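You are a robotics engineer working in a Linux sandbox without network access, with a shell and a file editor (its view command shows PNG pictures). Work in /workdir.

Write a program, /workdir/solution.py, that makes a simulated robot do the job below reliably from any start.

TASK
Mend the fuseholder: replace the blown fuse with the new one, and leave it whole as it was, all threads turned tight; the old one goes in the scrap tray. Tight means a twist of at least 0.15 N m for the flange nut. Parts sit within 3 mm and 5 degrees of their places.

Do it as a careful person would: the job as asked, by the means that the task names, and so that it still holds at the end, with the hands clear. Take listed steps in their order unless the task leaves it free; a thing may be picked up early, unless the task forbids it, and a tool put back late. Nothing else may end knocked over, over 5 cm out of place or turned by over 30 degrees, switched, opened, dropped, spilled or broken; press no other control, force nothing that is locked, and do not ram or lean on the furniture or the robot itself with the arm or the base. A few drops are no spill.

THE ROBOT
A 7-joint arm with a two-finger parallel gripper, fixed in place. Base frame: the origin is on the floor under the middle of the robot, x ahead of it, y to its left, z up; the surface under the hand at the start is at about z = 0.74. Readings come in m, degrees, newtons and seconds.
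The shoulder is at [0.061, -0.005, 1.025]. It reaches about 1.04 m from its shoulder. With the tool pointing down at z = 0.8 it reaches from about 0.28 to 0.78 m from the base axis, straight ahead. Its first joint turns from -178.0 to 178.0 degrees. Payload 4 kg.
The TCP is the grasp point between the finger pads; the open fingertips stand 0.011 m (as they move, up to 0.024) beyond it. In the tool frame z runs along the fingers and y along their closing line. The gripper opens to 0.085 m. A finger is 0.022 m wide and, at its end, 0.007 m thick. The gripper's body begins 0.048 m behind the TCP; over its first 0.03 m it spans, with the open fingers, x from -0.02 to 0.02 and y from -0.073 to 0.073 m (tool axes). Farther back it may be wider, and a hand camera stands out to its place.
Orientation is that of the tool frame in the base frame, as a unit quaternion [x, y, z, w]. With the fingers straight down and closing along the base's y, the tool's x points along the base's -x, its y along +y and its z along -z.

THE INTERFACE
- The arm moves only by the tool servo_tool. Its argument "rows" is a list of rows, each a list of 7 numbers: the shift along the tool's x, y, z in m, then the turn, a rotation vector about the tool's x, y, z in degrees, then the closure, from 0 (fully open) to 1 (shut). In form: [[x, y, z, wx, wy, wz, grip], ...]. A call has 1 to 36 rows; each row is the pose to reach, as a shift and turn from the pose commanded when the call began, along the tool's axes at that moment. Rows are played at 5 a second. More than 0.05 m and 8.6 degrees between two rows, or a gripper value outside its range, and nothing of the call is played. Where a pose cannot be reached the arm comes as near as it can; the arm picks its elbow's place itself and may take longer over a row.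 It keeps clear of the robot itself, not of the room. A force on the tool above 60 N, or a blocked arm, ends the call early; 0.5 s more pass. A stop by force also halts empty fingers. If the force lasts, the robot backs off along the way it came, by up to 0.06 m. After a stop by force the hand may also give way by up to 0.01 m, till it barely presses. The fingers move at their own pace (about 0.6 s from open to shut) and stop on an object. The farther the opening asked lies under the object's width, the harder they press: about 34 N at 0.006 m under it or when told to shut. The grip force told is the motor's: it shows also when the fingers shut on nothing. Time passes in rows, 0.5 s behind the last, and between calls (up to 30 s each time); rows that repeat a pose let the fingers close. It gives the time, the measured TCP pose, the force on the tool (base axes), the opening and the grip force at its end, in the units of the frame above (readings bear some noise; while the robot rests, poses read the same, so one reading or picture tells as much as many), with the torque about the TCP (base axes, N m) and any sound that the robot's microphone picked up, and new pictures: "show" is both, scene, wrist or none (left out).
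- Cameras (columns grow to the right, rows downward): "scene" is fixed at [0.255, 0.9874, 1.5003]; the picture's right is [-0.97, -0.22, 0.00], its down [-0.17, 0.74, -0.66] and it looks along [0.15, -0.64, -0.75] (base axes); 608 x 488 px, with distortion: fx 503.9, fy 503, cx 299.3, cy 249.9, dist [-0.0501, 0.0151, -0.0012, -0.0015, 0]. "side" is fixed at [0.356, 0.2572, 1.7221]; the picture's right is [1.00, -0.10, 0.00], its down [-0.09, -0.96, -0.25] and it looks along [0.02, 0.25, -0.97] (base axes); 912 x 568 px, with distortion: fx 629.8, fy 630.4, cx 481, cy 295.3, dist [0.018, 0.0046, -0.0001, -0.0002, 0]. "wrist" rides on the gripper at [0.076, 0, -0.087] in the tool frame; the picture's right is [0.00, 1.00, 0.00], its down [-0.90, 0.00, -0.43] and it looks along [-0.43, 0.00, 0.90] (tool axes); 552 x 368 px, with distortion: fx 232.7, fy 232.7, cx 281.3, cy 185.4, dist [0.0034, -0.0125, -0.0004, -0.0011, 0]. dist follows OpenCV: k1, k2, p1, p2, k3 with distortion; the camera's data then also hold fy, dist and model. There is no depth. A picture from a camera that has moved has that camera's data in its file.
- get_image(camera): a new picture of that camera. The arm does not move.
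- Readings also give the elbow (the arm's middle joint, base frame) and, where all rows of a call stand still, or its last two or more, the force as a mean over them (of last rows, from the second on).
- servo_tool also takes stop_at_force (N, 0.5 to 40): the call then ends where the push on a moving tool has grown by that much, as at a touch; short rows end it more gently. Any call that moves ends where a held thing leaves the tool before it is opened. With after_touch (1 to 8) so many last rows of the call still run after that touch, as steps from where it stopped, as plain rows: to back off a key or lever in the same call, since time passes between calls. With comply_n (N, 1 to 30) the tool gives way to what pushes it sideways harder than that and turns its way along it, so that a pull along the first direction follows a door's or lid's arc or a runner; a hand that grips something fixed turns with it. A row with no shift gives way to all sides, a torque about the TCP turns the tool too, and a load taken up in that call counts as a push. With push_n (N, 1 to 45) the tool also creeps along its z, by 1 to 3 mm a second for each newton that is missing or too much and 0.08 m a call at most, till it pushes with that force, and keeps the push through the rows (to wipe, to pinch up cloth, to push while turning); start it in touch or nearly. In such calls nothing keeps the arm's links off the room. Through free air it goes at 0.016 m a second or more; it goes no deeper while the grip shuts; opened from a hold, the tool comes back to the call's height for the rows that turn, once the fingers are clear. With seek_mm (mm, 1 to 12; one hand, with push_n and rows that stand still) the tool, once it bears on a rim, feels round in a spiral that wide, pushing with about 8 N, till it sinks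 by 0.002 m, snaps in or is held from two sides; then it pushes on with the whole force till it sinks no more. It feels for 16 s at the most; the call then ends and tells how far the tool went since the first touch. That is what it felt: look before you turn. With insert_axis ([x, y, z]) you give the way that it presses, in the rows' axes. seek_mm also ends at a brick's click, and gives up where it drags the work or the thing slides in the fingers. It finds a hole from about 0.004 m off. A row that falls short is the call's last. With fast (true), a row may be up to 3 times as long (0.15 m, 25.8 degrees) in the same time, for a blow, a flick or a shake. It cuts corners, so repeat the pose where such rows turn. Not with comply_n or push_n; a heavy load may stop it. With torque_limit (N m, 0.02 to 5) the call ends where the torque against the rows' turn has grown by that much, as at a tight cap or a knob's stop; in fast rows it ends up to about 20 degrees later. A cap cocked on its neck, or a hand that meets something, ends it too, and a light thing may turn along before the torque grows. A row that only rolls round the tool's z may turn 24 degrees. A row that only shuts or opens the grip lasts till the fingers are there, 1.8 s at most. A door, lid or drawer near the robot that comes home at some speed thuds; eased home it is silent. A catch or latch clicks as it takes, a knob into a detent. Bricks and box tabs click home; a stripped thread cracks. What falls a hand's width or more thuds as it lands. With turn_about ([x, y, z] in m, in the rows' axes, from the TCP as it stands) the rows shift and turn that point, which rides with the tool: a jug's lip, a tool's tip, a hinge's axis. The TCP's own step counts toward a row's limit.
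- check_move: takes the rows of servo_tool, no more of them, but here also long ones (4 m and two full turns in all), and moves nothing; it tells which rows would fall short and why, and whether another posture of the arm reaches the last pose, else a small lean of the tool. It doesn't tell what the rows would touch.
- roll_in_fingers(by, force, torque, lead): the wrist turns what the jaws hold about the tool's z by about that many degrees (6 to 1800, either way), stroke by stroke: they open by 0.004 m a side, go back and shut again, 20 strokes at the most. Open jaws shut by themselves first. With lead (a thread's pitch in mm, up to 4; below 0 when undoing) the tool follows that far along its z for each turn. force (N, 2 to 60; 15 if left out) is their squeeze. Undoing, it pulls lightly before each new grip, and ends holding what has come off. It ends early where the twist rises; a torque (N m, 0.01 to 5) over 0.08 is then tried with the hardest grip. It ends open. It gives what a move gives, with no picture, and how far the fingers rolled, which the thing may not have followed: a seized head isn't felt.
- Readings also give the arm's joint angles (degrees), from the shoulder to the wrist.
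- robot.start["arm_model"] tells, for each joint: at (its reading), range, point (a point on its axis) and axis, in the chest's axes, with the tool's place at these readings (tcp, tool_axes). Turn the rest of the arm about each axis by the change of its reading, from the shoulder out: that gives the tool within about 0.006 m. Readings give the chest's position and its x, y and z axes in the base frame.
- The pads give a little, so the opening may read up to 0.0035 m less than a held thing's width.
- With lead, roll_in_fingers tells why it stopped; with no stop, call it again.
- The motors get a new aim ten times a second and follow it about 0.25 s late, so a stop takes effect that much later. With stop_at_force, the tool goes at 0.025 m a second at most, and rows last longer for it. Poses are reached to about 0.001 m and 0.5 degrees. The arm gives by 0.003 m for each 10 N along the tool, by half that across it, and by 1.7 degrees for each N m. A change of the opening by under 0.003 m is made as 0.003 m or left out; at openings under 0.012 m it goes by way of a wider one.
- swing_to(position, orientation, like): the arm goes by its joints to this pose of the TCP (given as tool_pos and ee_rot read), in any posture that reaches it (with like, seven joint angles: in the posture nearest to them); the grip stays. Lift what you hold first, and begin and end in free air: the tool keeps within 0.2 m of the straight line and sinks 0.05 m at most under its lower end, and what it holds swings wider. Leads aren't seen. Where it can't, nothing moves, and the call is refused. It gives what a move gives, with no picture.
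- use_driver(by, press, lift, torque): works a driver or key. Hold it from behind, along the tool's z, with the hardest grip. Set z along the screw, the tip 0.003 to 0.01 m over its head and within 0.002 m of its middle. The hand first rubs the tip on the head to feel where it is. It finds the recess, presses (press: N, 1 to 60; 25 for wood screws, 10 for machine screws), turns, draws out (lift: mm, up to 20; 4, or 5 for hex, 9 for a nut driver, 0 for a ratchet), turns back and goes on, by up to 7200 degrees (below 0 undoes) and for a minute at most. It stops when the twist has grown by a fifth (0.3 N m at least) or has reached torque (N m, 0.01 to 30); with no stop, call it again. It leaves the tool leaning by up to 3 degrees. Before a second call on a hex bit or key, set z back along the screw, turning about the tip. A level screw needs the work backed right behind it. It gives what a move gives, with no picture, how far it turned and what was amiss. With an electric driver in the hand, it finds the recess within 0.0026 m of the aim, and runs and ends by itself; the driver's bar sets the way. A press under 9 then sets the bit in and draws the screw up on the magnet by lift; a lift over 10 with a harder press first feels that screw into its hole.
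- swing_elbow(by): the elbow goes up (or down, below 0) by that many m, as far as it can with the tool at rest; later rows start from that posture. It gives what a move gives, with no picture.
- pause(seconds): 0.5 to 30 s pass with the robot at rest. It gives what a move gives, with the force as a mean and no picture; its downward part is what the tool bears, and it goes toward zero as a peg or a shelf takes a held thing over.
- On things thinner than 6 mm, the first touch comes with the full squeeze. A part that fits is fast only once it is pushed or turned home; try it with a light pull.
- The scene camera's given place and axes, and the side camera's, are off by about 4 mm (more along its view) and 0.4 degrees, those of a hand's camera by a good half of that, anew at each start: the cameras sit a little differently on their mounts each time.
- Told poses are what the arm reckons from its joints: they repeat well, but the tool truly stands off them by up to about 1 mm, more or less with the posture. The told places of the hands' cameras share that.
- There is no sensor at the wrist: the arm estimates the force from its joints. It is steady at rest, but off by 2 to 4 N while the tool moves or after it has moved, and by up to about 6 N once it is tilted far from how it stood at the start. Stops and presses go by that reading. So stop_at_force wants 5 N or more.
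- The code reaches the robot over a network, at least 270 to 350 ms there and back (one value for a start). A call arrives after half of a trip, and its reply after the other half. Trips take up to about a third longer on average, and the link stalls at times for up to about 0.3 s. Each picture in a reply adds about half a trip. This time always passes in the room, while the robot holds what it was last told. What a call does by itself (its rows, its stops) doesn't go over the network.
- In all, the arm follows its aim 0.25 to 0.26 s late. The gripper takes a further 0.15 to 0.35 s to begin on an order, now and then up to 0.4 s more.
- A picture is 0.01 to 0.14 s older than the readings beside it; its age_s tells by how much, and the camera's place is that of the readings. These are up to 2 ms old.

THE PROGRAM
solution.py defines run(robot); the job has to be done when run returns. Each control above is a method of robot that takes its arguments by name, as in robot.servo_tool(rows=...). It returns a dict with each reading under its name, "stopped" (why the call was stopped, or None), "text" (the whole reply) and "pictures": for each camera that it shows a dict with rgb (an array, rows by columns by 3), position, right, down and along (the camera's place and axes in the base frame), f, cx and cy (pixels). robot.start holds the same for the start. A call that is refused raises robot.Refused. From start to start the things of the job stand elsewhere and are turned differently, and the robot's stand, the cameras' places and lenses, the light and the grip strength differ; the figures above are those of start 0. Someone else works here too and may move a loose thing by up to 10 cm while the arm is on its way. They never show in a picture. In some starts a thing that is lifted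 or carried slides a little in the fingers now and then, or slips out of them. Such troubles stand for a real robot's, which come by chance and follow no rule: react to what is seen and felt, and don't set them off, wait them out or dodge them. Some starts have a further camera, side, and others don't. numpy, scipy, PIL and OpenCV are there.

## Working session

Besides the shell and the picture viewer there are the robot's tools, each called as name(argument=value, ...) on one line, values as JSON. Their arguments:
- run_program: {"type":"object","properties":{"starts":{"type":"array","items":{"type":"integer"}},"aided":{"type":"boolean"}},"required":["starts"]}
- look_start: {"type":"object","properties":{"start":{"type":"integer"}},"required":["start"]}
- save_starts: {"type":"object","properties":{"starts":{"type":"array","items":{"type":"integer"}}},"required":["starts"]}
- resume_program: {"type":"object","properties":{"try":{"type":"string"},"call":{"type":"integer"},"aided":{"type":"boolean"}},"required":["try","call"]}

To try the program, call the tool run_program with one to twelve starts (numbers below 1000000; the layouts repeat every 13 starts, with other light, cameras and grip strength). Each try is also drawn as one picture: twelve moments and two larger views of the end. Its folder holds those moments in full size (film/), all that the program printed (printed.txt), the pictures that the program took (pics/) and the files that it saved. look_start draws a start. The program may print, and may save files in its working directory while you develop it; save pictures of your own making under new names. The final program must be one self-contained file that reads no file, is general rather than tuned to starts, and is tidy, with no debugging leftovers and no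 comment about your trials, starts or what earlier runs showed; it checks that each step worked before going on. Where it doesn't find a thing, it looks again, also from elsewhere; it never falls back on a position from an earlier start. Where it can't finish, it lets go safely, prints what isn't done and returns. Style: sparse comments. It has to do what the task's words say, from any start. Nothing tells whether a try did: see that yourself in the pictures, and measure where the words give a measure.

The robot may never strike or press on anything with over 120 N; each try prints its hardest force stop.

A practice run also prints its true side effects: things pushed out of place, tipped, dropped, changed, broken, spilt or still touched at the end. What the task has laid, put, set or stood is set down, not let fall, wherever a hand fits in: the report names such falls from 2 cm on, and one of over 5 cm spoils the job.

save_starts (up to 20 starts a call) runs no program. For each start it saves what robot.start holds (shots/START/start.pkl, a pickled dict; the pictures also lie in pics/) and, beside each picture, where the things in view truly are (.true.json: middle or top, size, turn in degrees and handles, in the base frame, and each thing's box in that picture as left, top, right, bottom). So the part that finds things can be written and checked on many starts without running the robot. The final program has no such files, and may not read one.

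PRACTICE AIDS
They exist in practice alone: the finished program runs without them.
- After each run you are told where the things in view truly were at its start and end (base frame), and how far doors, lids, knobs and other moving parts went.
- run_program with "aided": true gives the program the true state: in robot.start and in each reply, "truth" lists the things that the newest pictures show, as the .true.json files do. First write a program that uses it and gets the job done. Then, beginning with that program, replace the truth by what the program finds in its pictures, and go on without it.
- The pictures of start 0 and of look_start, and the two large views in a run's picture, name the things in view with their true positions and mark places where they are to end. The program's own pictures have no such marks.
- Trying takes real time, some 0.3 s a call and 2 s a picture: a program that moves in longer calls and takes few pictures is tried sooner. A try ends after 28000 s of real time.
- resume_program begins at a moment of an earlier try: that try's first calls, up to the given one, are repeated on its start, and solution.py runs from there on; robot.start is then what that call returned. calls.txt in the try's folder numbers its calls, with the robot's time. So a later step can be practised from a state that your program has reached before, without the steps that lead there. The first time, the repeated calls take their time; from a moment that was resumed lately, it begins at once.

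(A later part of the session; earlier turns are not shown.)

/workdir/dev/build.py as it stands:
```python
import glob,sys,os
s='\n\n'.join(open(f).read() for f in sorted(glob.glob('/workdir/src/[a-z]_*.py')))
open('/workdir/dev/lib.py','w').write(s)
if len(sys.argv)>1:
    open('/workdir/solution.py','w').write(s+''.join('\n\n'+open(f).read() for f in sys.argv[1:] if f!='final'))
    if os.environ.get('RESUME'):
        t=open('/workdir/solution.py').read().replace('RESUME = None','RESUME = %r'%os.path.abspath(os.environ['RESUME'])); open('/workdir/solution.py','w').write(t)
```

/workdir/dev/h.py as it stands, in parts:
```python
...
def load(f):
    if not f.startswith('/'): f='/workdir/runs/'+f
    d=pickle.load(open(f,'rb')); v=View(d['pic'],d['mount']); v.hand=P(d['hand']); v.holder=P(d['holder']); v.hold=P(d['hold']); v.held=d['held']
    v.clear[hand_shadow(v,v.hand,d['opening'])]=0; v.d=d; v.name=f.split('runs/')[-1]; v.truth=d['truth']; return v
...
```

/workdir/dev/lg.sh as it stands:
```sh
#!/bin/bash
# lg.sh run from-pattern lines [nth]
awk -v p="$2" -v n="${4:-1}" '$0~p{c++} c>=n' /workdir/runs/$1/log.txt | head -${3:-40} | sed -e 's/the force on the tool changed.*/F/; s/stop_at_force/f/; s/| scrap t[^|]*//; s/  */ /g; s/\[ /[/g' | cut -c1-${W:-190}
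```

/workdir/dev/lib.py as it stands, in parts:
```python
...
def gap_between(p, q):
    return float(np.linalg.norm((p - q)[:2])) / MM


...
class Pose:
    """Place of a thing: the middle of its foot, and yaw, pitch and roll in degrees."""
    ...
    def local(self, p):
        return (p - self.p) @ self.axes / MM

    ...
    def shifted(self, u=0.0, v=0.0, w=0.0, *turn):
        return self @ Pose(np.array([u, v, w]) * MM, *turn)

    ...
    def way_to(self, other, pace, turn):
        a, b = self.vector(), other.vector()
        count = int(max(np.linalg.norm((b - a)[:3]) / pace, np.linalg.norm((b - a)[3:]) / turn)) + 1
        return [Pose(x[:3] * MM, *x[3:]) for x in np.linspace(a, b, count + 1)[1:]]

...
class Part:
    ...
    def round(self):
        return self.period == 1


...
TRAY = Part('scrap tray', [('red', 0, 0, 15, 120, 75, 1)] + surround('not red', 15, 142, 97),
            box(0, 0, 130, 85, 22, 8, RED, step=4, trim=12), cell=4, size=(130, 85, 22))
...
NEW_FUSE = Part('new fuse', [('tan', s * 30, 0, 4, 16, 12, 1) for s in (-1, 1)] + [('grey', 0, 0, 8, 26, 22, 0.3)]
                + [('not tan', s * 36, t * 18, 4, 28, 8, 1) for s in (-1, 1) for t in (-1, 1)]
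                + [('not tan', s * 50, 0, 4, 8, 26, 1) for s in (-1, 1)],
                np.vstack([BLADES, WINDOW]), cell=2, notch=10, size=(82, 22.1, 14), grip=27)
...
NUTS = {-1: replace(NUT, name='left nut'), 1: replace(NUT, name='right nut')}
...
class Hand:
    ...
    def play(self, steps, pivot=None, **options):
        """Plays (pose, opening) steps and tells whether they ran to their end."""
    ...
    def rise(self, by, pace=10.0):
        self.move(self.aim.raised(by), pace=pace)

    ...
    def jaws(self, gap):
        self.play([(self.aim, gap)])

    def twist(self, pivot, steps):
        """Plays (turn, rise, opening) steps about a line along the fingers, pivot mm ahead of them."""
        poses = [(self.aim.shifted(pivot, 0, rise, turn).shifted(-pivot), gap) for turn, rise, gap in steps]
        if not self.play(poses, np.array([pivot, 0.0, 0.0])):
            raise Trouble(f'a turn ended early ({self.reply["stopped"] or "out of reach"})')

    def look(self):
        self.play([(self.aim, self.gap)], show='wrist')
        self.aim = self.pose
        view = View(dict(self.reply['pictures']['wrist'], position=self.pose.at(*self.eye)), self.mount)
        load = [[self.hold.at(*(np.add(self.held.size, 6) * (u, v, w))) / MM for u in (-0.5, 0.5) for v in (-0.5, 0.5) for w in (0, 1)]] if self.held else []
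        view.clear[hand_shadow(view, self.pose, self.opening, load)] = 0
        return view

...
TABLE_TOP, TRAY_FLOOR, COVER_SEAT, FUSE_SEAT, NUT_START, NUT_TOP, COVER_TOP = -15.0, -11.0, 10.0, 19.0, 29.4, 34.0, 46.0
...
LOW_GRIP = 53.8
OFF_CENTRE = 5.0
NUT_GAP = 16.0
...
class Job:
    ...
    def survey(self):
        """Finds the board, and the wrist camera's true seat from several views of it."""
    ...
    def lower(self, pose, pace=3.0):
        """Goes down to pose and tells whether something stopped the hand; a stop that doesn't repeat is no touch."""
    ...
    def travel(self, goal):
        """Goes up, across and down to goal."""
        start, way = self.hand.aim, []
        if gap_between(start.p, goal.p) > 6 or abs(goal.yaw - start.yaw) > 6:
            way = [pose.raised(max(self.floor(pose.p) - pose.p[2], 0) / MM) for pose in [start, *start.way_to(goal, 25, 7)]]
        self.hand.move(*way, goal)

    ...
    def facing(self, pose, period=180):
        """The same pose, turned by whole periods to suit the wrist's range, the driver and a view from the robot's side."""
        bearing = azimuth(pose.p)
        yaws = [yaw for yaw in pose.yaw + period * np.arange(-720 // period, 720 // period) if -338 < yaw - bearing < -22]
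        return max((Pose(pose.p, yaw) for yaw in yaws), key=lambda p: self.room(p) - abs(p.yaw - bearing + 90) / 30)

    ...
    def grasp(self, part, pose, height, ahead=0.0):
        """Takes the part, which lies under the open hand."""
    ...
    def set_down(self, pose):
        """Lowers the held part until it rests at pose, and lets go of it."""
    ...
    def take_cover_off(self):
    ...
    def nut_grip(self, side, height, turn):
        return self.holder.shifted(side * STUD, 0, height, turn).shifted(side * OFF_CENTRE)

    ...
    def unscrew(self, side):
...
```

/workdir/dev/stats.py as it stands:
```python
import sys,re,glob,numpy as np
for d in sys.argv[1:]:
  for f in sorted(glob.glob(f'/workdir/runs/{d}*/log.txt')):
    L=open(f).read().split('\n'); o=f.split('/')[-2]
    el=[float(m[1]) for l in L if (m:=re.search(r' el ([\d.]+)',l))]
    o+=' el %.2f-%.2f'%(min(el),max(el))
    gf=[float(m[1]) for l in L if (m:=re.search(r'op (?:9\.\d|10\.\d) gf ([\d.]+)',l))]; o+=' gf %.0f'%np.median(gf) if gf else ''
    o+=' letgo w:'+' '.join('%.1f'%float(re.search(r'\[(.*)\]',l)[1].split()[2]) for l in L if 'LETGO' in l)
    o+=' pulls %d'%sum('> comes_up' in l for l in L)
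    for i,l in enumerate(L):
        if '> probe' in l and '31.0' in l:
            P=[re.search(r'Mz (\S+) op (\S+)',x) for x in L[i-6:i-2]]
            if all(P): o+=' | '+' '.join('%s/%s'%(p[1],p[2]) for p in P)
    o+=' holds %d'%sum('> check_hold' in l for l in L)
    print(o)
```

View /tmp/m.png

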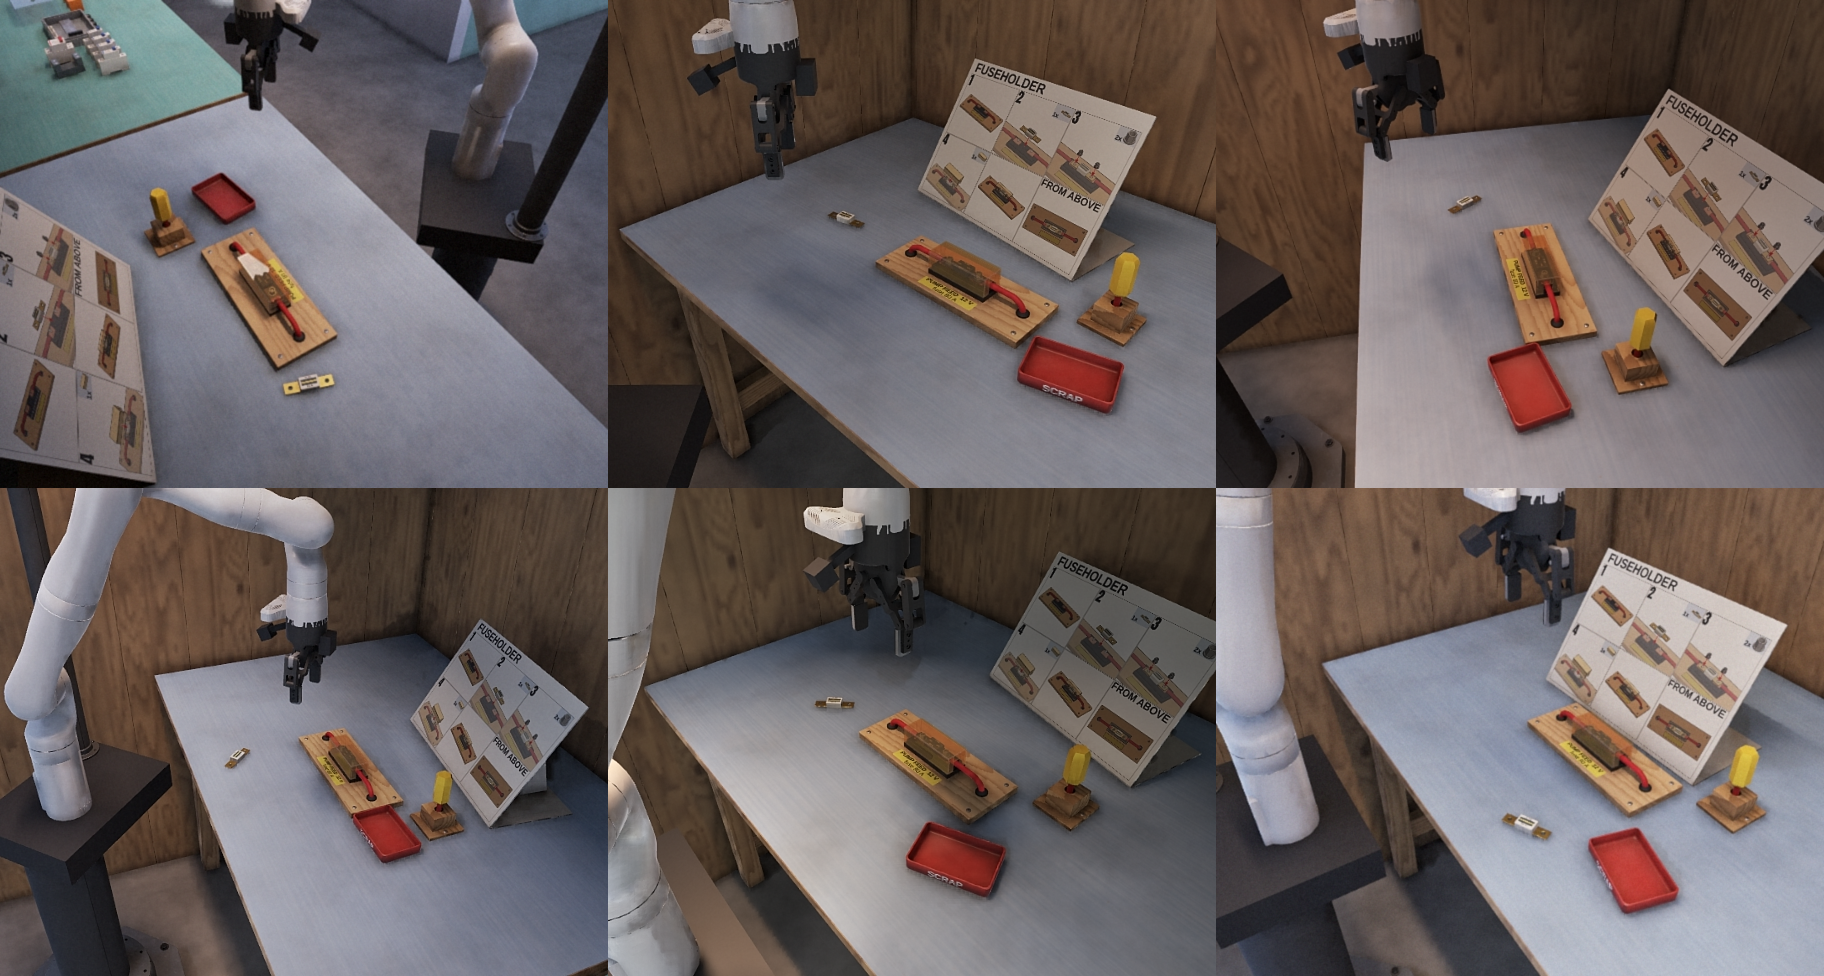

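```bash
cd /workdir && python dev/stats.py 022 | cut -c1-260; W=170 dev/lg.sh 022_start103 "> tighten" 50 | tail -32; W=170 dev/lg.sh 022_start111 "> tighten" 50 | tail -30
```

```text
022_start101 el 1.15-1.43 gf 31 letgo w:-15.2 0.4 -1.0 -11.0 22.4 28.7 29.3 10.9 pulls 16 | 0.05/10.0 0.07/10.4 0.23/11.2 0.07/15.9 | 0.0/10.0 0.07/10.4 0.23/11.2 0.13/15.9 holds 9
022_start102 el 1.23-1.43 gf 44 letgo w:-15.1 0.1 -1.5 -10.9 22.1 29.3 29.1 10.7 pulls 16 | 0.07/10.0 0.14/10.0 0.29/10.8 -0.02/16.4 | 0.13/10.0 0.38/10.4 0.28/11.2 -0.03/16.0 holds 8
022_start103 el 1.14-1.43 gf 28 letgo w:-15.2 -0.5 -1.0 -11.3 18.9 29.5 29.3 10.5 pulls 16 | -0.1/16.5 -0.08/9.9 0.03/10.5 -0.13/16.5 | -0.01/16.5 -0.01/9.9 0.05/10.5 -0.1/16.5 holds 8
022_start104 el 1.15-1.42 gf 32 letgo w:-15.3 -0.4 -0.5 -10.9 21.7 31.1 28.9 10.8 pulls 16 | -0.12/10.0 0.2/10.4 0.1/11.2 -0.1/16.0 | -0.08/10.0 0.16/10.4 0.08/11.2 -0.03/16.0 holds 9
022_start105 el 1.13-1.43 gf 35 letgo w:-15.5 -0.5 -0.5 -11.2 18.7 pulls 14 holds 3
022_start106 el 1.16-1.43 gf 34 letgo w:-15.2 -1.0 -0.9 -10.8 19.2 29.2 29.3 10.3 pulls 16 | -0.14/9.9 0.12/10.3 0.1/10.8 -0.04/15.6 | -0.08/9.9 0.12/10.3 0.07/10.8 -0.09/15.6 holds 8
022_start107 el 1.15-1.42 gf 40 letgo w:-15.5 -0.6 -1.2 -10.9 19.1 29.3 29.1 11.3 pulls 16 | -0.08/10.0 0.38/10.4 0.21/10.8 -0.1/16.4 | 0.17/10.0 0.22/10.4 -0.1/11.2 -0.15/16.0 holds 8
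022_start108 el 1.10-1.42 gf 29 letgo w:-15.3 -1.0 -0.7 -10.9 20.7 pulls 14 holds 2
022_start109 el 1.22-1.43 gf 39 letgo w:-15.3 -0.8 -1.1 -11.1 19.0 28.9 29.3 10.6 pulls 16 | 0.01/10.0 0.07/10.4 0.33/10.9 0.07/15.6 | 0.19/10.0 0.41/10.4 0.22/10.9 0.03/15.6 holds 9
022_start110 el 1.20-1.44 gf 35 letgo w:-15.3 -0.2 0.1 -11.0 19.1 28.9 29.4 10.1 pulls 16 | -0.01/10.1 0.11/10.4 0.16/11.2 0.06/15.7 | 0.09/10.1 0.23/10.4 0.24/10.8 0.0/15.7 holds 8
022_start111 el 1.10-1.41 gf 28 letgo w:-9.9 -0.6 1.4 -11.2 18.3 29.4 30.0 11.5 pulls 16 | -0.08/16.3 -0.04/9.9 0.04/10.5 -0.1/16.3 | -0.11/16.3 -0.08/9.9 -0.03/10.5 -0.14/16.3 holds 8
022_start112 el 1.12-1.43 gf 39 letgo w:-15.1 -0.6 -1.1 -11.3 19.3 29.2 29.6 11.3 pulls 16 | 0.09/9.9 0.24/10.3 0.18/10.8 -0.04/15.6 | 0.01/9.9 0.08/10.3 0.41/10.8 -0.05/15.6 holds 8
 638.0 #205 1 [] at [-36.2 0.2 53.5 0.1 0.5 0. ] err [0. 0.2 -0.3] F [1.5 0.7 -0.7] Mz -0.03 op 9.9 gf 28.6 el 1.19 
 638.9 #206 1 [] at [-35.9 1.8 53.5 -15.1 0.4 -0.1] err [0.3 0.4 -0.3] F [0.9 -0.2 -2.6] Mz -0.08 op 9.9 gf 28.0 el 1.18 
 639.9 #207 1 [] at [-35.7 3.1 53.3 -30. 0.3 -0.2] err [0.2 0.7 -0.5] F [2. 1.3 0.2] Mz -0.1 op 9.9 gf 28.2 el 1.17 
 642.2 #208 4 [] at [-35.6 -2.6 54. 30.1 0.2 0.1] err [-0.3 0.1 0.2] F [-0.9 1.4 -0.7] Mz -0.18 op 16.5 gf 0.1 el 1.19 
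 643.1 #209 1 [] at [-35.3 -2.6 53.7 30.1 0.2 0.1] err [-0.1 -0.1 -0.1] F [-1.1 1.3 -0.5] Mz -0.19 op 16.5 gf 0.1 el 1.19 
 644.5 #210 1 [] at [-35.3 -2.8 53.7 30.1 0.2 0.1] err [-0.2 -0.2 -0.1] F [-1.1 1.1 -0.9] Mz -0.2 op 9.9 gf 27.8 el 1.19 
 645.5 #211 1 [] at [-35.9 -1.2 53.4 15. 0.5 0.1] err [0. 0.1 -0.4] F [-2.8 0.7 -0.3] Mz -0.28 op 9.9 gf 27.9 el 1.19 
 646.5 #212 1 [] at [-36.2 0.2 53.6 0.3 0.2 -0.2] err [0. 0.2 -0.2] F [1.5 0.6 -1.3] Mz -0.18 op 9.9 gf 28.4 el 1.18 
 647.5 #213 1 [] at [-35.9 1.7 53.3 -14.7 0.5 -0.1] err [0.3 0.3 -0.5] F [1.9 2. -0.8] Mz 0.0 op 9.9 gf 27.6 el 1.18 
 648.7 #214 1 [] at [-35.5 2.9 53.1 -29.9 0.3 0. ] err [0.2 0.4 -0.7] F [3.2 1.9 -0.5] Mz -0.09 op 9.9 gf 28.0 el 1.17 
 651.4 #215 4 [] at [-35.7 -2.7 53.9 30.2 0. 0. ] err [-0.4 0.1 0.1] F [-0.1 1.2 -1.7] Mz -0.11 op 16.5 gf 0.1 el 1.19 
 652.3 #216 1 [] at [-35.6 -2.8 53.4 30. 0.1 -0. ] err [-0.4 -0. -0.4] F [0.1 0.8 -1.3] Mz -0.08 op 16.5 gf 0.0 el 1.19 
 653.7 #217 1 [] at [-35.6 -2.8 53.4 30. 0.1 -0. ] err [-0.4 -0. -0.4] F [0.3 0.6 -1.2] Mz -0.1 op 9.9 gf 27.3 el 1.19 
 654.7 #218 1 [] at [-36.1 -1.3 53.4 14.8 0.4 0. ] err [-0.2 0.2 -0.4] F [0.1 -0.4 0. ] Mz -0.12 op 9.9 gf 27.4 el 1.19 
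 655.7 #219 1 [] at [-36.1 0.1 53.5 0.1 0.5 0. ] err [0. 0.1 -0.3] F [0.4 1.2 1. ] Mz -0.11 op 9.9 gf 28.3 el 1.18 
 656.7 #220 1 [] at [-35.9 1.9 53.5 -15.1 0.3 -0.2] err [0.4 0.4 -0.3] F [0.7 0.7 -0.3] Mz 0.03 op 9.9 gf 27.8 el 1.18 
 657.8 #221 1 [] at [-35.4 3.1 53.5 -29.8 0.3 -0.1] err [0.4 0.4 -0.3] F [3.7 1.9 -0.4] Mz -0.05 op 9.9 gf 27.6 el 1.16 
 659.8 #222 4 [] at [-35.6 -2.6 54.1 30.3 0.1 -0. ] err [-0.3 0.1 0.3] F [0.7 1.1 0.4] Mz -0.08 op 16.5 gf 0.1 el 1.19 
 660.8 #223 1 [] at [-35.6 -2.9 53.3 30. 0.2 -0. ] err [-0.5 -0.1 -0.5] F [0.1 0.6 0.3] Mz -0.1 op 16.5 gf 0.1 el 1.19 
 662.2 #224 1 [] at [-35.6 -2.9 53.2 30. 0.2 -0.1] err [-0.5 -0.1 -0.6] F [-0.2 0.5 0.5] Mz -0.08 op 9.9 gf 28.0 el 1.19 
 663.3 #225 1 [] at [-36.4 -1.3 53.1 15.2 0.3 -0.1] err [-0.4 0.4 -0.7] F [-0.8 -0.6 -1.4] Mz 0.03 op 10.5 gf 28.2 el 1.19 
 664.7 #226 1 [] at [-36.4 -1.2 53.2 15.1 0.4 0. ] err [-0.4 0.5 -0.6] F [-0.8 0.3 -1.2] Mz -0.13 op 16.5 gf 0.0 el 1.19 
 666.2 #227 3 [] at [-35.3 -1. 78.7 15.1 0.4 0. ] err [0.6 -0.1 -0.1] F [-0.3 -0.8 -0.7] Mz -0.04 op 16.5 gf 0.0 el 1.20 
 667.8 #228 1 [] at [-36. -1.5 78.5 15.1 0.4 0. ] err [-0.3 -0. -0.3] F [-0.3 0.9 -0.4] Mz -0.09 op 0.0 gf 21.0 el 1.20 
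 667.8 > probe -31.0 34.0
 669.7 #229 5 [] at [-31.6 -0.3 65.7 -0. 0.3 -0.2] err [-0.6 0.2 -0.5] F [-0.2 0.9 -0.7] Mz -0.09 op 0.0 gf 20.2 el 1.19 
 672.2 #230 10 ['f'] at [-31.1 -0.2 57.9 -0. 0.3 -0.1] err [-0.2 -0. 9.7] F [-1.5 0.2 0.5] Mz -0.02 op 0.0 gf 18.1 el 1.19 stopped in row 8: F; the commanded pose now lie
 673.7 #231 5 ['f'] at [-31.1 -0.2 57.9 -0. 0.3 -0.1] err [-0.2 -0.1 9.7] F [-0.9 -0.1 0.4] Mz -0.03 op 0.0 gf 18.2 el 1.19 stopped in row 4: F; the commanded pose now li
 674.9 #232 2 [] at [-30.9 -0.3 69.5 -0. 0.3 -0.1] err [0.1 -0.2 -0.4] F [0.2 -0.5 -1.3] Mz -0.13 op 0.0 gf 20.6 el 1.19 
 674.9 < probe 0.7886
 674.9 < tighten None
 674.9 > put_nut_on 1
 630.2 #210 1 [] at [-36.4 3.3 53.2 -30.1 0. -0.2] err [-0.2 1.4 -0.6] F [1.9 2.1 2. ] Mz -0.05 op 9.9 gf 27.9 el 1.28 
 633.5 #211 4 [] at [-36.1 -3.3 53.5 29.8 0.3 -0.6] err [-1.1 0. -0.3] F [0.2 -0.1 -0.3] Mz -0.05 op 16.3 gf 0.0 el 1.27 
 635.3 #212 1 [] at [-36.1 -3.3 53.5 29.8 0.3 -0.6] err [-1.1 0. -0.3] F [0.4 -0.3 -0.2] Mz -0.05 op 16.3 gf 0.1 el 1.27 
 636.7 #213 1 [] at [-35.8 -2.4 53.5 29.8 0.2 -0.4] err [-0.2 0.4 -0.3] F [1.8 0.6 -0.5] Mz -0.04 op 9.9 gf 27.8 el 1.27 
 637.8 #214 1 [] at [-36.2 -1.1 53.7 14.9 0.4 -0.2] err [-0.1 0.4 -0.1] F [1.7 0.2 0.3] Mz -0.19 op 9.9 gf 28.1 el 1.28 
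 639.0 #215 1 [] at [-36.4 0.2 53.7 -0.2 -0. -0.4] err [-0.1 0.5 -0.1] F [2.1 0.8 -0.4] Mz -0.12 op 9.9 gf 27.7 el 1.28 
 640.0 #216 1 [] at [-36. 1.7 53.6 -15.1 0.2 -0.3] err [0.1 0.4 -0.2] F [1.8 0. 1.4] Mz -0.15 op 9.9 gf 27.5 el 1.29 
 641.1 #217 1 [] at [-35.5 3.1 53.7 -30.4 -0.2 -0.3] err [0.3 0.6 -0.1] F [3.1 1.3 2.1] Mz -0.16 op 9.9 gf 27.8 el 1.28 
 643.2 #218 4 [] at [-35.8 -2.8 54.2 30.2 0.2 -0.3] err [-0.5 0.1 0.4] F [-0.5 -1.6 0.3] Mz -0.19 op 16.3 gf 0.1 el 1.28 
 644.2 #219 1 [] at [-35.4 -3. 53.7 30. 0.2 -0.4] err [-0.4 -0.3 -0.1] F [-0.5 -0.2 0.4] Mz -0.22 op 16.3 gf 0.0 el 1.28 
 646.0 #220 1 [] at [-35.6 -2.7 53.8 30. 0.2 -0.3] err [-0.3 0.1 0. ] F [0.7 0.8 0.5] Mz -0.23 op 9.9 gf 27.7 el 1.28 
 647.1 #221 1 [] at [-36.3 -1.3 53.7 14.8 0.1 -0.4] err [-0.3 0.3 -0.1] F [2.7 0.7 0.8] Mz -0.14 op 9.9 gf 27.9 el 1.28 
 648.1 #222 1 [] at [-36.4 0.4 53.9 -0.4 0. -0.5] err [-0. 0.6 0.1] F [0.7 1. 0.8] Mz -0.02 op 9.9 gf 27.5 el 1.28 
 649.1 #223 1 [] at [-36.4 1.9 53.8 -15.5 -0.1 -0.5] err [0. 0.9 0. ] F [0.8 2.1 0.5] Mz -0.02 op 9.9 gf 27.9 el 1.28 
 650.1 #224 1 [] at [-35.7 3.4 53.8 -30.3 -0.2 -0.3] err [0.3 0.9 0. ] F [2.8 2.4 0.3] Mz -0.01 op 9.9 gf 27.5 el 1.28 
 652.0 #225 4 [] at [-35.6 -2.6 53.3 30. 0.2 -0.5] err [-0.2 0.1 -0.5] F [-0.8 0.6 0.8] Mz -0.04 op 16.3 gf 0.1 el 1.27 
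 653.1 #226 1 [] at [-35.8 -2.9 53.9 29.8 0.3 -0.6] err [-0.6 0. 0.1] F [-0.5 0.3 2. ] Mz -0.08 op 16.3 gf 0.1 el 1.28 
 654.5 #227 1 [] at [-35.9 -2.7 53.8 29.8 0.2 -0.5] err [-0.5 0.3 0. ] F [-0.5 1.7 2.2] Mz -0.04 op 9.9 gf 28.2 el 1.28 
 655.5 #228 1 [] at [-36.6 -1.2 54. 14.9 0.5 -0.3] err [-0.4 0.6 0.2] F [-0.7 2.4 0.1] Mz 0.04 op 10.5 gf 27.8 el 1.28 
 657.3 #229 1 [] at [-36.5 -2.1 53.4 14.9 0. -0.7] err [-1. -0.1 -0.4] F [-1.1 0.5 0.8] Mz -0.1 op 16.3 gf 0.1 el 1.28 
 658.7 #230 3 [] at [-36.1 -2.3 78.4 14.9 0.1 -0.6] err [-0.9 -0.5 -0.4] F [-0.1 -0.7 -0.1] Mz -0.07 op 16.3 gf 0.0 el 1.29 
 660.1 #231 1 [] at [-36.1 -2.3 78.4 14.9 0. -0.7] err [-0.9 -0.5 -0.4] F [-0.2 -0.5 0. ] Mz -0.07 op 0.0 gf 20.3 el 1.29 
 660.1 > probe -31.0 34.0
 662.0 #232 5 [] at [-30.9 -0.6 65.9 -0.2 -0.1 -0.5] err [-0.4 -0.5 -0.3] F [-0.5 -1.5 1.6] Mz -0.06 op 0.0 gf 20.8 el 1.29 
 664.2 #233 10 ['f'] at [-31.5 -0.9 58. -0.2 -0.1 -0.5] err [-1.1 -0.3 9.8] F [-0.4 -2. 2.2] Mz 0.06 op 0.0 gf 20.5 el 1.29 stopped in row 7: F; the commanded pose now li
 665.8 #234 5 ['f'] at [-31.5 -0.8 58. -0.2 -0.1 -0.5] err [-1. -0.2 9.8] F [0.3 -1.7 1.7] Mz 0.06 op 0.0 gf 20.2 el 1.29 stopped in row 3: F; the commanded pose now lies
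 667.0 #235 2 [] at [-31.6 -0.9 70. -0.2 -0.1 -0.5] err [-0.1 0. 0. ] F [-0.5 0.1 -0.2] Mz -0.05 op 0.0 gf 20.8 el 1.29 
 667.0 < probe 0.7888
 667.0 < tighten None
 667.0 > put_nut_on 1
```

```bash
cd /workdir
python - <<'EOF'
import pickle
d=pickle.load(open('/workdir/runs/022_start105/v024.pkl','rb'))
for t in d['truth']: print(t)
EOF
cat > dev/exp1.py <<'EOF'
def _nut(job):
    job.hand.play([(job.hand.aim, job.hand.gap)], show='both')
    ts = [t for t in job.hand.reply['truth'] if t['name'] == 'flange nut' and np.linalg.norm(job.holder.local(np.array(t['centre']))[:2] - (31, 0)) > 4]
    return ts[0] if ts else None
def _run(robot):
    job = Job(robot); hand = job.hand; rng = np.random.default_rng(int(robot.start['pictures']['wrist']['rgb'].sum()))
    job.survey(); job.take_cover_off()
    hand.jaws(NUT_GAP); job.travel(job.nut_grip(-1, LOW_GRIP + 18, -30)); job.lower(job.nut_grip(-1, LOW_GRIP, -30), pace=4)
    out = []
    for turn in [0] + [4] * 6 + [6] * 6:
        hand.twist(OFF_CENTRE, [(turn, 0, 0)]); out.append('%.1f/%.2f' % (hand.opening, hand.reply['moment'][2]))
    print('gf', hand.reply['grip_force'], *out[:8])
    hand.twist(OFF_CENTRE, [(turn, 0, NUT_GAP) for turn in (0, -20, -40, -60)])
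    job.unscrew(-1)
    N = NUTS[-1]; hand.aim = hand.aim
    def pictures(at):
        for du, dv, w, turn in ((-5, 0, 74, 0), (5, 0, 74, -60), (rng.uniform(-25, 25), rng.uniform(-25, 25), 74, -120), (rng.uniform(-60, 60), rng.uniform(-60, 30), 100, 0), (rng.uniform(-60, 60), rng.uniform(-60, 30), 150, -90)):
            job.travel(Pose(at, job.holder.yaw).shifted(du, dv, w, turn)); hand.look()
    def regrasp(t):
        pose = job.facing(Pose([*t['centre'][:2], t['foot_top_z'][0]], t['yaw'] + 30), 60)
        job.travel(pose.shifted(-5, 0, 74)); job.grasp(N, pose, 29, 5); hand.rise(15, pace=5); hand.look()
    for k in range(2):
        spot = job.holder.shifted(rng.uniform(-120, 60), rng.uniform(-210, -165), TABLE_TOP)
        if job.places.get(NEW_FUSE) and gap_between(spot.p, job.places[NEW_FUSE].p) < 70 or gap_between(spot.p, job.places[TRAY].p) < 110: continue
        job.set_down(spot); hand.jaws(22); pictures(spot.p); regrasp(_nut(job))
    res = []
    for k in range(6):
        a, b = job.holder.shifted(-31, 0, 43 + 29), job.holder.shifted(-110, -100, 43 + 29)
        if rng.random() < .5: a, b = b, a
        job.travel(a); way = a.way_to(b, 25, 7); j = rng.integers(0, len(way)); hand.held = None; hand.gap = 0
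        hand.play([(p, 0 if i < j else 22) for i, p in enumerate(way)])
        job.travel(job.holder.shifted(-60, -60, 150)); t = _nut(job)
        if not t: res.append('lost'); break
        q = job.holder.local(np.array(t['centre'])); res.append('%s t%s' % (q.round(), t.get('tilt')))
        foot = np.array([*t['centre'][:2], t['foot_top_z'][0]]); pictures(foot)
        if t.get('tilt', 0) > 10 or abs(q[1]) < 32: break
        try: regrasp(t)
        except Trouble: break
    print(*res)
EOF
python dev/build.py dev/tail.py dev/exp1.py
```

```text
{'name': 'new fuse', 'centre': [0.541, 0.428, 0.781], 'size': [0.082, 0.022, 0.014], 'yaw': -45.0, 'tilt': 0, 'foot_top_z': [0.774, 0.788]}
{'name': 'flange nut', 'centre': [0.474, 0.503, 0.76], 'size': [0.014, 0.014, 0.01], 'yaw': -44.0, 'tilt': 0, 'foot_top_z': [0.755, 0.765]}
{'name': 'flange nut', 'centre': [0.575, 0.343, 0.76], 'size': [0.014, 0.014, 0.01], 'yaw': -15.0, 'tilt': 0, 'foot_top_z': [0.755, 0.765]}
{'name': 'amber cover', 'centre': [0.46, 0.346, 0.758], 'size': [0.117, 0.043, 0.036], 'yaw': -45.0, 'tilt': 0, 'foot_top_z': [0.74, 0.776]}
{'name': 'blown fuse', 'centre': [0.663, 0.224, 0.751], 'size': [0.082, 0.022, 0.014], 'yaw': -29.0, 'tilt': 0, 'foot_top_z': [0.744, 0.758]}
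{'name': 'scrap tray', 'top': [0.67, 0.22, 0.744], 'size': [0.12, 0.076], 'yaw': -29.0}
{'name': 'leaflet', 'centre': [0.681, 0.666, 0.873], 'size': [0.42, 0.193, 0.265], 'yaw': -53.0, 'tilt': 0, 'foot_top_z': [0.74, 1.005]}
{'name': 'nut driver', 'centre': [0.767, 0.336, 0.807], 'size': [0.029, 0.034, 0.118], 'yaw': -45.0, 'tilt': 0, 'foot_top_z': [0.748, 0.866]}
{'name': 'scrap tray', 'centre': [0.67, 0.22, 0.751], 'size': [0.13, 0.085, 0.022], 'yaw': -29.0, 'tilt': 0, 'foot_top_z': [0.74, 0.762]}
```

run_program(starts=[103,111,108,101,102,105,110,112], aided=true)

```text
start 103: the program ran to its end; ended at 373 s after 149 calls; force stops 0; side effects: fu cover is still touched; picture: runs/023_start103/film.png
truly, at the start (base frame, m): new fuse middle [0.46, 0.289, 0.747], turned -93.0 degrees; flange nut middle [0.59, 0.449, 0.784], turned -45.0 degrees; flange nut middle [0.633, 0.406, 0.784], turned -45.0 degrees; amber cover middle [0.612, 0.428, 0.783], turned -45.0 degrees; blown fuse middle [0.612, 0.428, 0.781], turned -45.0 degrees; scrap tray top [0.688, 0.163, 0.744], turned -37.0 degrees
truly, at the end (base frame, m): new fuse middle [0.46, 0.289, 0.747], turned -93.0 degrees; flange nut middle [0.494, 0.436, 0.745], turned -15.0 degrees; flange nut middle [0.633, 0.406, 0.784], turned -45.0 degrees; amber cover middle [0.447, 0.431, 0.758], turned -45.0 degrees; blown fuse middle [0.612, 0.428, 0.781], turned -45.0 degrees; scrap tray top [0.688, 0.163, 0.744], turned -37.0 degrees; leaflet middle [0.739, 0.674, 0.873], turned -49.0 degrees; scrap tray middle [0.688, 0.163, 0.751], turned -37.0 degrees; nut driver middle [0.838, 0.336, 0.807], turned -45.0 degrees
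gf 28.2 9.9/0.00 9.9/-0.20 9.9/-0.06 9.9/-0.03 9.9/-0.07 9.9/-0.07 9.9/-0.03 9.9/-0.03
 372.7 !  grasp Trouble the fingers met something beside the left nut
[-108. -102.   26.] t0 [-89. -77. -10.] t0
 372.7 END holder [611.4 427.8 754.8 -45.    0.    0. ] mount [-0.1  0.9  2.4 -0.  -0.2 -0.1] cpu 5

start 111: the program ran to its end; ended at 403 s after 168 calls; force stops 0; side effects: none; picture: runs/023_start111/film.png
truly, at the start (base frame, m): new fuse middle [0.421, 0.626, 0.747], turned 4.0 degrees; flange nut middle [0.449, 0.449, 0.784], turned -45.0 degrees; flange nut middle [0.492, 0.406, 0.784], turned -45.0 degrees; amber cover middle [0.47, 0.428, 0.783], turned -45.0 degrees; blown fuse middle [0.47, 0.428, 0.781], turned -45.0 degrees; scrap tray top [0.607, 0.2, 0.744], turned -40.0 degrees; scrap tray middle [0.607, 0.2, 0.751], turned -40.0 degrees; nut driver middle [0.697, 0.336, 0.807], turned -45.0 degrees
truly, at the end (base frame, m): new fuse middle [0.421, 0.626, 0.747], turned 4.0 degrees; flange nut middle [0.324, 0.352, 0.746], turned -179.0 degrees; flange nut middle [0.492, 0.406, 0.784], turned -45.0 degrees; amber cover middle [0.389, 0.346, 0.758], turned -45.0 degrees; blown fuse middle [0.47, 0.428, 0.781], turned -45.0 degrees; scrap tray top [0.607, 0.2, 0.744], turned -40.0 degrees; scrap tray middle [0.607, 0.2, 0.751], turned -40.0 degrees; nut driver middle [0.697, 0.336, 0.807], turned -45.0 degrees
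gf 28.1 9.9/0.00 9.9/-0.10 9.9/-0.11 9.9/-0.10 9.9/-0.09 9.9/-0.10 9.9/-0.12 9.9/-0.08
[-110. -104.  -10.] t0 [ -51. -157.   -9.] t95
 402.4 END holder [471.2 426.6 755.  -45.2   0.    0. ] mount [ 0.6  0.8  3.1  0.2 -0.3  0. ] cpu 6

start 108: the program ran to its end; ended at 377 s after 148 calls; force stops 0; side effects: none; picture: runs/023_start108/film.png
truly, at the start (base frame, m): new fuse middle [0.29, 0.69, 0.747], turned -165.0 degrees; flange nut middle [0.519, 0.52, 0.784], turned -45.0 degrees; flange nut middle [0.563, 0.477, 0.784], turned -45.0 degrees; amber cover middle [0.541, 0.499, 0.783], turned -45.0 degrees; blown fuse middle [0.541, 0.499, 0.781], turned -45.0 degrees; scrap tray top [0.592, 0.3, 0.744], turned -11.0 degrees; scrap tray middle [0.592, 0.3, 0.751], turned -11.0 degrees
truly, at the end (base frame, m): new fuse middle [0.29, 0.69, 0.747], turned -165.0 degrees; flange nut middle [0.438, 0.482, 0.746], turned -133.0 degrees; flange nut middle [0.563, 0.477, 0.784], turned -45.0 degrees; amber cover middle [0.459, 0.417, 0.758], turned -44.0 degrees; blown fuse middle [0.541, 0.499, 0.781], turned -45.0 degrees; scrap tray top [0.592, 0.3, 0.744], turned -11.0 degrees; scrap tray middle [0.592, 0.3, 0.751], turned -11.0 degrees; nut driver middle [0.767, 0.407, 0.807], turned -45.0 degrees; leaflet middle [0.799, 0.651, 0.873], turned -38.0 degrees
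gf 28.9 10.0/0.14 10.0/0.03 10.0/0.07 10.0/0.09 10.0/0.07 10.0/0.06 10.0/0.04 10.0/-0.05
[-61. -84.  -9.] t103
 377.1 END holder [541.  497.7 754.5 -45.3   0.    0. ] mount [-1.5  0.7 -0.2  0.1 -0.  -0.4] cpu 6

start 101: the program ran to its end; ended at 299 s after 112 calls; force stops 0; side effects: none; picture: runs/023_start101/film.png
truly, at the start (base frame, m): new fuse middle [0.286, 0.652, 0.747], turned -158.0 degrees; flange nut middle [0.484, 0.555, 0.784], turned -45.0 degrees; flange nut middle [0.527, 0.512, 0.784], turned -45.0 degrees; amber cover middle [0.506, 0.534, 0.783], turned -45.0 degrees; blown fuse middle [0.506, 0.534, 0.781], turned -45.0 degrees; scrap tray top [0.664, 0.33, 0.744], turned -33.0 degrees
truly, at the end (base frame, m): new fuse middle [0.286, 0.652, 0.747], turned -158.0 degrees; flange nut middle [0.404, 0.361, 0.745], turned -15.0 degrees; flange nut middle [0.527, 0.512, 0.784], turned -45.0 degrees; amber cover middle [0.424, 0.452, 0.758], turned -45.0 degrees; blown fuse middle [0.506, 0.534, 0.781], turned -45.0 degrees; scrap tray top [0.664, 0.33, 0.744], turned -33.0 degrees; scrap tray middle [0.664, 0.33, 0.751], turned -33.0 degrees; nut driver middle [0.732, 0.442, 0.807], turned -45.0 degrees
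gf 30.6 10.0/-0.02 10.0/0.03 10.0/0.06 10.0/-0.10 10.0/-0.07 10.0/0.01 10.0/-0.02 10.0/0.10
 299.0 !  set_down Dropped the left nut slipped out
Traceback (most recent call last):
  File "solution.py", line 925, in run
    _run(_S['robot'])
    ~~~~^^^^^^^^^^^^^
  File "solution.py", line 956, in _run
    job.set_down(spot); hand.jaws(22); pictures(spot.p); regrasp(_nut(job))
    ~~~~~~~~~~~~^^^^^^
  File "solution.py", line 871, in g
    r = f(self, *a, **kw)
  File "solution.py", line 613, in set_down
    self.travel(hand.placing(pose).raised(14))
    ~~~~~~~~~~~^^^^^^^^^^^^^^^^^^^^^^^^^^^^^^^
  File "solution.py", line 527, in travel
    self.hand.move(*way, goal)
    ~~~~~~~~~~~~~~^^^^^^^^^^^^
  File "solution.py", line 376, in move
    if not self.follow(poses, pace):
           ~~~~~~~~~~~^^^^^^^^^^^^^
  File "solution.py", line 373, in follow
    return all(self.play(steps[i:i + 20], **options) for i in range(0, len(steps), 20))
  File "solution.py", line 373, in <genexpr>
    return all(self.play(steps[i:i + 20], **options) for i in range(0, len(steps), 20))
               ~~~~~~~~~^^^^^^^^^^^^^^^^^^^^^^^^^^^^
  File "solution.py", line 835, in _lplay
    return _play(self, steps, pivot, **kw)
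  File "solution.py", line 365, in play
    raise Dropped(f'the {self.held.name} slipped out')
<run_path>.Dropped: the left nut slipped out

 299.0 END holder [505.9 534.2 755.1 -45.    0.    0. ] mount [ 0.7  1.4 -1.9  0.1 -0.1  0.2] cpu 5

start 102: the program ran to its end; ended at 370 s after 151 calls; force stops 0; side effects: none; picture: runs/023_start102/film.png
truly, at the start (base frame, m): new fuse middle [0.393, 0.008, 0.747], turned 77.0 degrees; flange nut middle [0.585, 0.0, 0.784], turned -90.0 degrees; flange nut middle [0.585, -0.061, 0.784], turned -90.0 degrees; amber cover middle [0.585, -0.03, 0.783], turned -90.0 degrees; blown fuse middle [0.585, -0.03, 0.781], turned -90.0 degrees; scrap tray top [0.489, -0.25, 0.744], turned -84.0 degrees; leaflet middle [0.794, 0.098, 0.873], turned -70.0 degrees
truly, at the end (base frame, m): new fuse middle [0.393, 0.008, 0.747], turned 77.0 degrees; flange nut middle [0.518, 0.06, 0.745], turned -76.0 degrees; flange nut middle [0.585, -0.061, 0.784], turned -90.0 degrees; amber cover middle [0.47, -0.07, 0.758], turned -90.0 degrees; blown fuse middle [0.585, -0.03, 0.781], turned -90.0 degrees; scrap tray top [0.489, -0.25, 0.744], turned -84.0 degrees; leaflet middle [0.794, 0.098, 0.873], turned -70.0 degrees; scrap tray middle [0.489, -0.25, 0.751], turned -84.0 degrees; nut driver middle [0.68, -0.255, 0.807], turned -90.0 degrees
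gf 43.4 10.0/0.13 10.0/0.06 10.0/0.06 10.0/0.05 10.0/-0.04 10.0/0.03 10.0/0.10 10.0/0.01
 370.3 !  grasp Trouble the left nut was not gripped squarely
[-68. -53.   5.] t0 [-88. -78. -10.] t0
 370.3 END holder [584.8 -30.6 755.  -90.1   0.    0. ] mount [-2.1 -1.7  3.3 -0.1 -0.2 -0.2] cpu 5

start 105: the program ran to its end; ended at 364 s after 152 calls; force stops 0; side effects: none; picture: runs/023_start105/film.png
truly, at the start (base frame, m): new fuse middle [0.329, 0.654, 0.747], turned -35.0 degrees; flange nut middle [0.519, 0.449, 0.784], turned -45.0 degrees; flange nut middle [0.563, 0.406, 0.784], turned -45.0 degrees; amber cover middle [0.541, 0.428, 0.783], turned -45.0 degrees; blown fuse middle [0.541, 0.428, 0.781], turned -45.0 degrees; scrap tray top [0.67, 0.22, 0.744], turned -29.0 degrees; scrap tray middle [0.67, 0.22, 0.751], turned -29.0 degrees
truly, at the end (base frame, m): new fuse middle [0.329, 0.654, 0.747], turned -35.0 degrees; flange nut middle [0.467, 0.486, 0.76], turned -29.0 degrees; flange nut middle [0.563, 0.406, 0.784], turned -45.0 degrees; amber cover middle [0.459, 0.346, 0.758], turned -45.0 degrees; blown fuse middle [0.541, 0.428, 0.781], turned -45.0 degrees; scrap tray top [0.67, 0.22, 0.744], turned -29.0 degrees; leaflet middle [0.681, 0.666, 0.873], turned -53.0 degrees; scrap tray middle [0.67, 0.22, 0.751], turned -29.0 degrees; nut driver middle [0.767, 0.336, 0.807], turned -45.0 degrees
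gf 34.9 10.0/0.13 10.0/-0.06 10.0/0.02 10.0/0.06 10.0/0.19 10.0/0.10 10.0/0.00 10.0/0.04
 363.7 !  grasp Trouble the fingers met something beside the left nut
[-52. -34.   4.] t0
 363.7 END holder [540.2 427.4 755.6 -44.9   0.    0. ] mount [-1.5 -1.9 -0.2 -0.  -0.2 -0.1] cpu 6

start 110: the program ran to its end; ended at 296 s after 111 calls; force stops 0; side effects: none; picture: runs/023_start110/film.png
truly, at the start (base frame, m): new fuse middle [0.375, -0.208, 0.747], turned -63.0 degrees; flange nut middle [0.585, -0.1, 0.784], turned -90.0 degrees; flange nut middle [0.585, -0.161, 0.784], turned -90.0 degrees; amber cover middle [0.585, -0.13, 0.783], turned -90.0 degrees; blown fuse middle [0.585, -0.13, 0.781], turned -90.0 degrees; scrap tray top [0.453, -0.367, 0.744], turned -105.0 degrees; scrap tray middle [0.453, -0.367, 0.751], turned -105.0 degrees
truly, at the end (base frame, m): new fuse middle [0.375, -0.208, 0.747], turned -63.0 degrees; flange nut middle [0.423, -0.036, 0.745], turned -55.0 degrees; flange nut middle [0.585, -0.161, 0.784], turned -90.0 degrees; amber cover middle [0.47, -0.13, 0.758], turned -90.0 degrees; blown fuse middle [0.585, -0.13, 0.781], turned -90.0 degrees; scrap tray top [0.453, -0.367, 0.744], turned -105.0 degrees; scrap tray middle [0.453, -0.367, 0.751], turned -105.0 degrees; leaflet middle [0.755, -0.067, 0.873], turned -88.0 degrees; nut driver middle [0.68, -0.355, 0.807], turned -90.0 degrees
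gf 35.0 10.1/-0.06 10.1/0.01 10.1/-0.06 10.1/-0.09 10.1/-0.07 10.1/0.12 10.1/0.08 10.1/0.02
 295.7 !  grasp Trouble the left nut was not gripped squarely
Traceback (most recent call last):
  File "solution.py", line 925, in run
    _run(_S['robot'])
    ~~~~^^^^^^^^^^^^^
  File "solution.py", line 956, in _run
    job.set_down(spot); hand.jaws(22); pictures(spot.p); regrasp(_nut(job))
                                                         ~~~~~~~^^^^^^^^^^^
  File "solution.py", line 952, in regrasp
    job.travel(pose.shifted(-5, 0, 74)); job.grasp(N, pose, 29, 5); hand.rise(15, pace=5); hand.look()
                                         ~~~~~~~~~^^^^^^^^^^^^^^^^
  File "solution.py", line 871, in g
    r = f(self, *a, **kw)
  File "solution.py", line 589, in grasp
    raise Trouble(f'the {part.name} was not gripped squarely')
<run_path>.Trouble: the left nut was not gripped squarely

 295.7 END holder [ 584.8 -129.8  754.6  -90.1    0.     0. ] mount [ 0.6 -1.2 -0.7  0.   0.1 -0. ] cpu 5

start 112: the program ran to its end; ended at 289 s after 111 calls; force stops 0; side effects: none; picture: runs/023_start112/film.png
truly, at the start (base frame, m): new fuse middle [0.371, 0.348, 0.747], turned -23.0 degrees; flange nut middle [0.585, 0.1, 0.784], turned -90.0 degrees; flange nut middle [0.585, 0.039, 0.784], turned -90.0 degrees; amber cover middle [0.585, 0.07, 0.783], turned -90.0 degrees; blown fuse middle [0.585, 0.07, 0.781], turned -90.0 degrees; scrap tray top [0.558, -0.17, 0.744], turned -99.0 degrees; nut driver middle [0.68, -0.155, 0.807], turned -90.0 degrees; scrap tray middle [0.558, -0.17, 0.751], turned -99.0 degrees
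truly, at the end (base frame, m): new fuse middle [0.371, 0.348, 0.747], turned -23.0 degrees; flange nut middle [0.36, 0.182, 0.745], turned -60.0 degrees; flange nut middle [0.585, 0.039, 0.784], turned -90.0 degrees; amber cover middle [0.471, 0.071, 0.758], turned -90.0 degrees; blown fuse middle [0.585, 0.07, 0.781], turned -90.0 degrees; scrap tray top [0.558, -0.17, 0.744], turned -99.0 degrees; scrap tray middle [0.558, -0.17, 0.751], turned -99.0 degrees; leaflet middle [0.792, 0.185, 0.873], turned -71.0 degrees; nut driver middle [0.68, -0.155, 0.807], turned -90.0 degrees
gf 38.9 9.9/0.13 9.9/-0.11 9.9/-0.09 9.9/0.10 9.9/0.03 9.9/0.11 9.9/0.05 9.9/0.11
 288.8 !  grasp Trouble the left nut was not gripped squarely
Traceback (most recent call last):
  File "solution.py", line 925, in run
    _run(_S['robot'])
    ~~~~^^^^^^^^^^^^^
  File "solution.py", line 956, in _run
    job.set_down(spot); hand.jaws(22); pictures(spot.p); regrasp(_nut(job))
                                                         ~~~~~~~^^^^^^^^^^^
  File "solution.py", line 952, in regrasp
    job.travel(pose.shifted(-5, 0, 74)); job.grasp(N, pose, 29, 5); hand.rise(15, pace=5); hand.look()
                                         ~~~~~~~~~^^^^^^^^^^^^^^^^
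  File "solution.py", line 871, in g
    r = f(self, *a, **kw)
  File "solution.py", line 589, in grasp
    raise Trouble(f'the {part.name} was not gripped squarely')
<run_path>.Trouble: the left nut was not gripped squarely

 288.8 END holder [584.6  69.7 754.8 -90.3   0.    0. ] mount [-5.1 -1.6 -0.8  0.   0.1 -0.2] cpu 5
```

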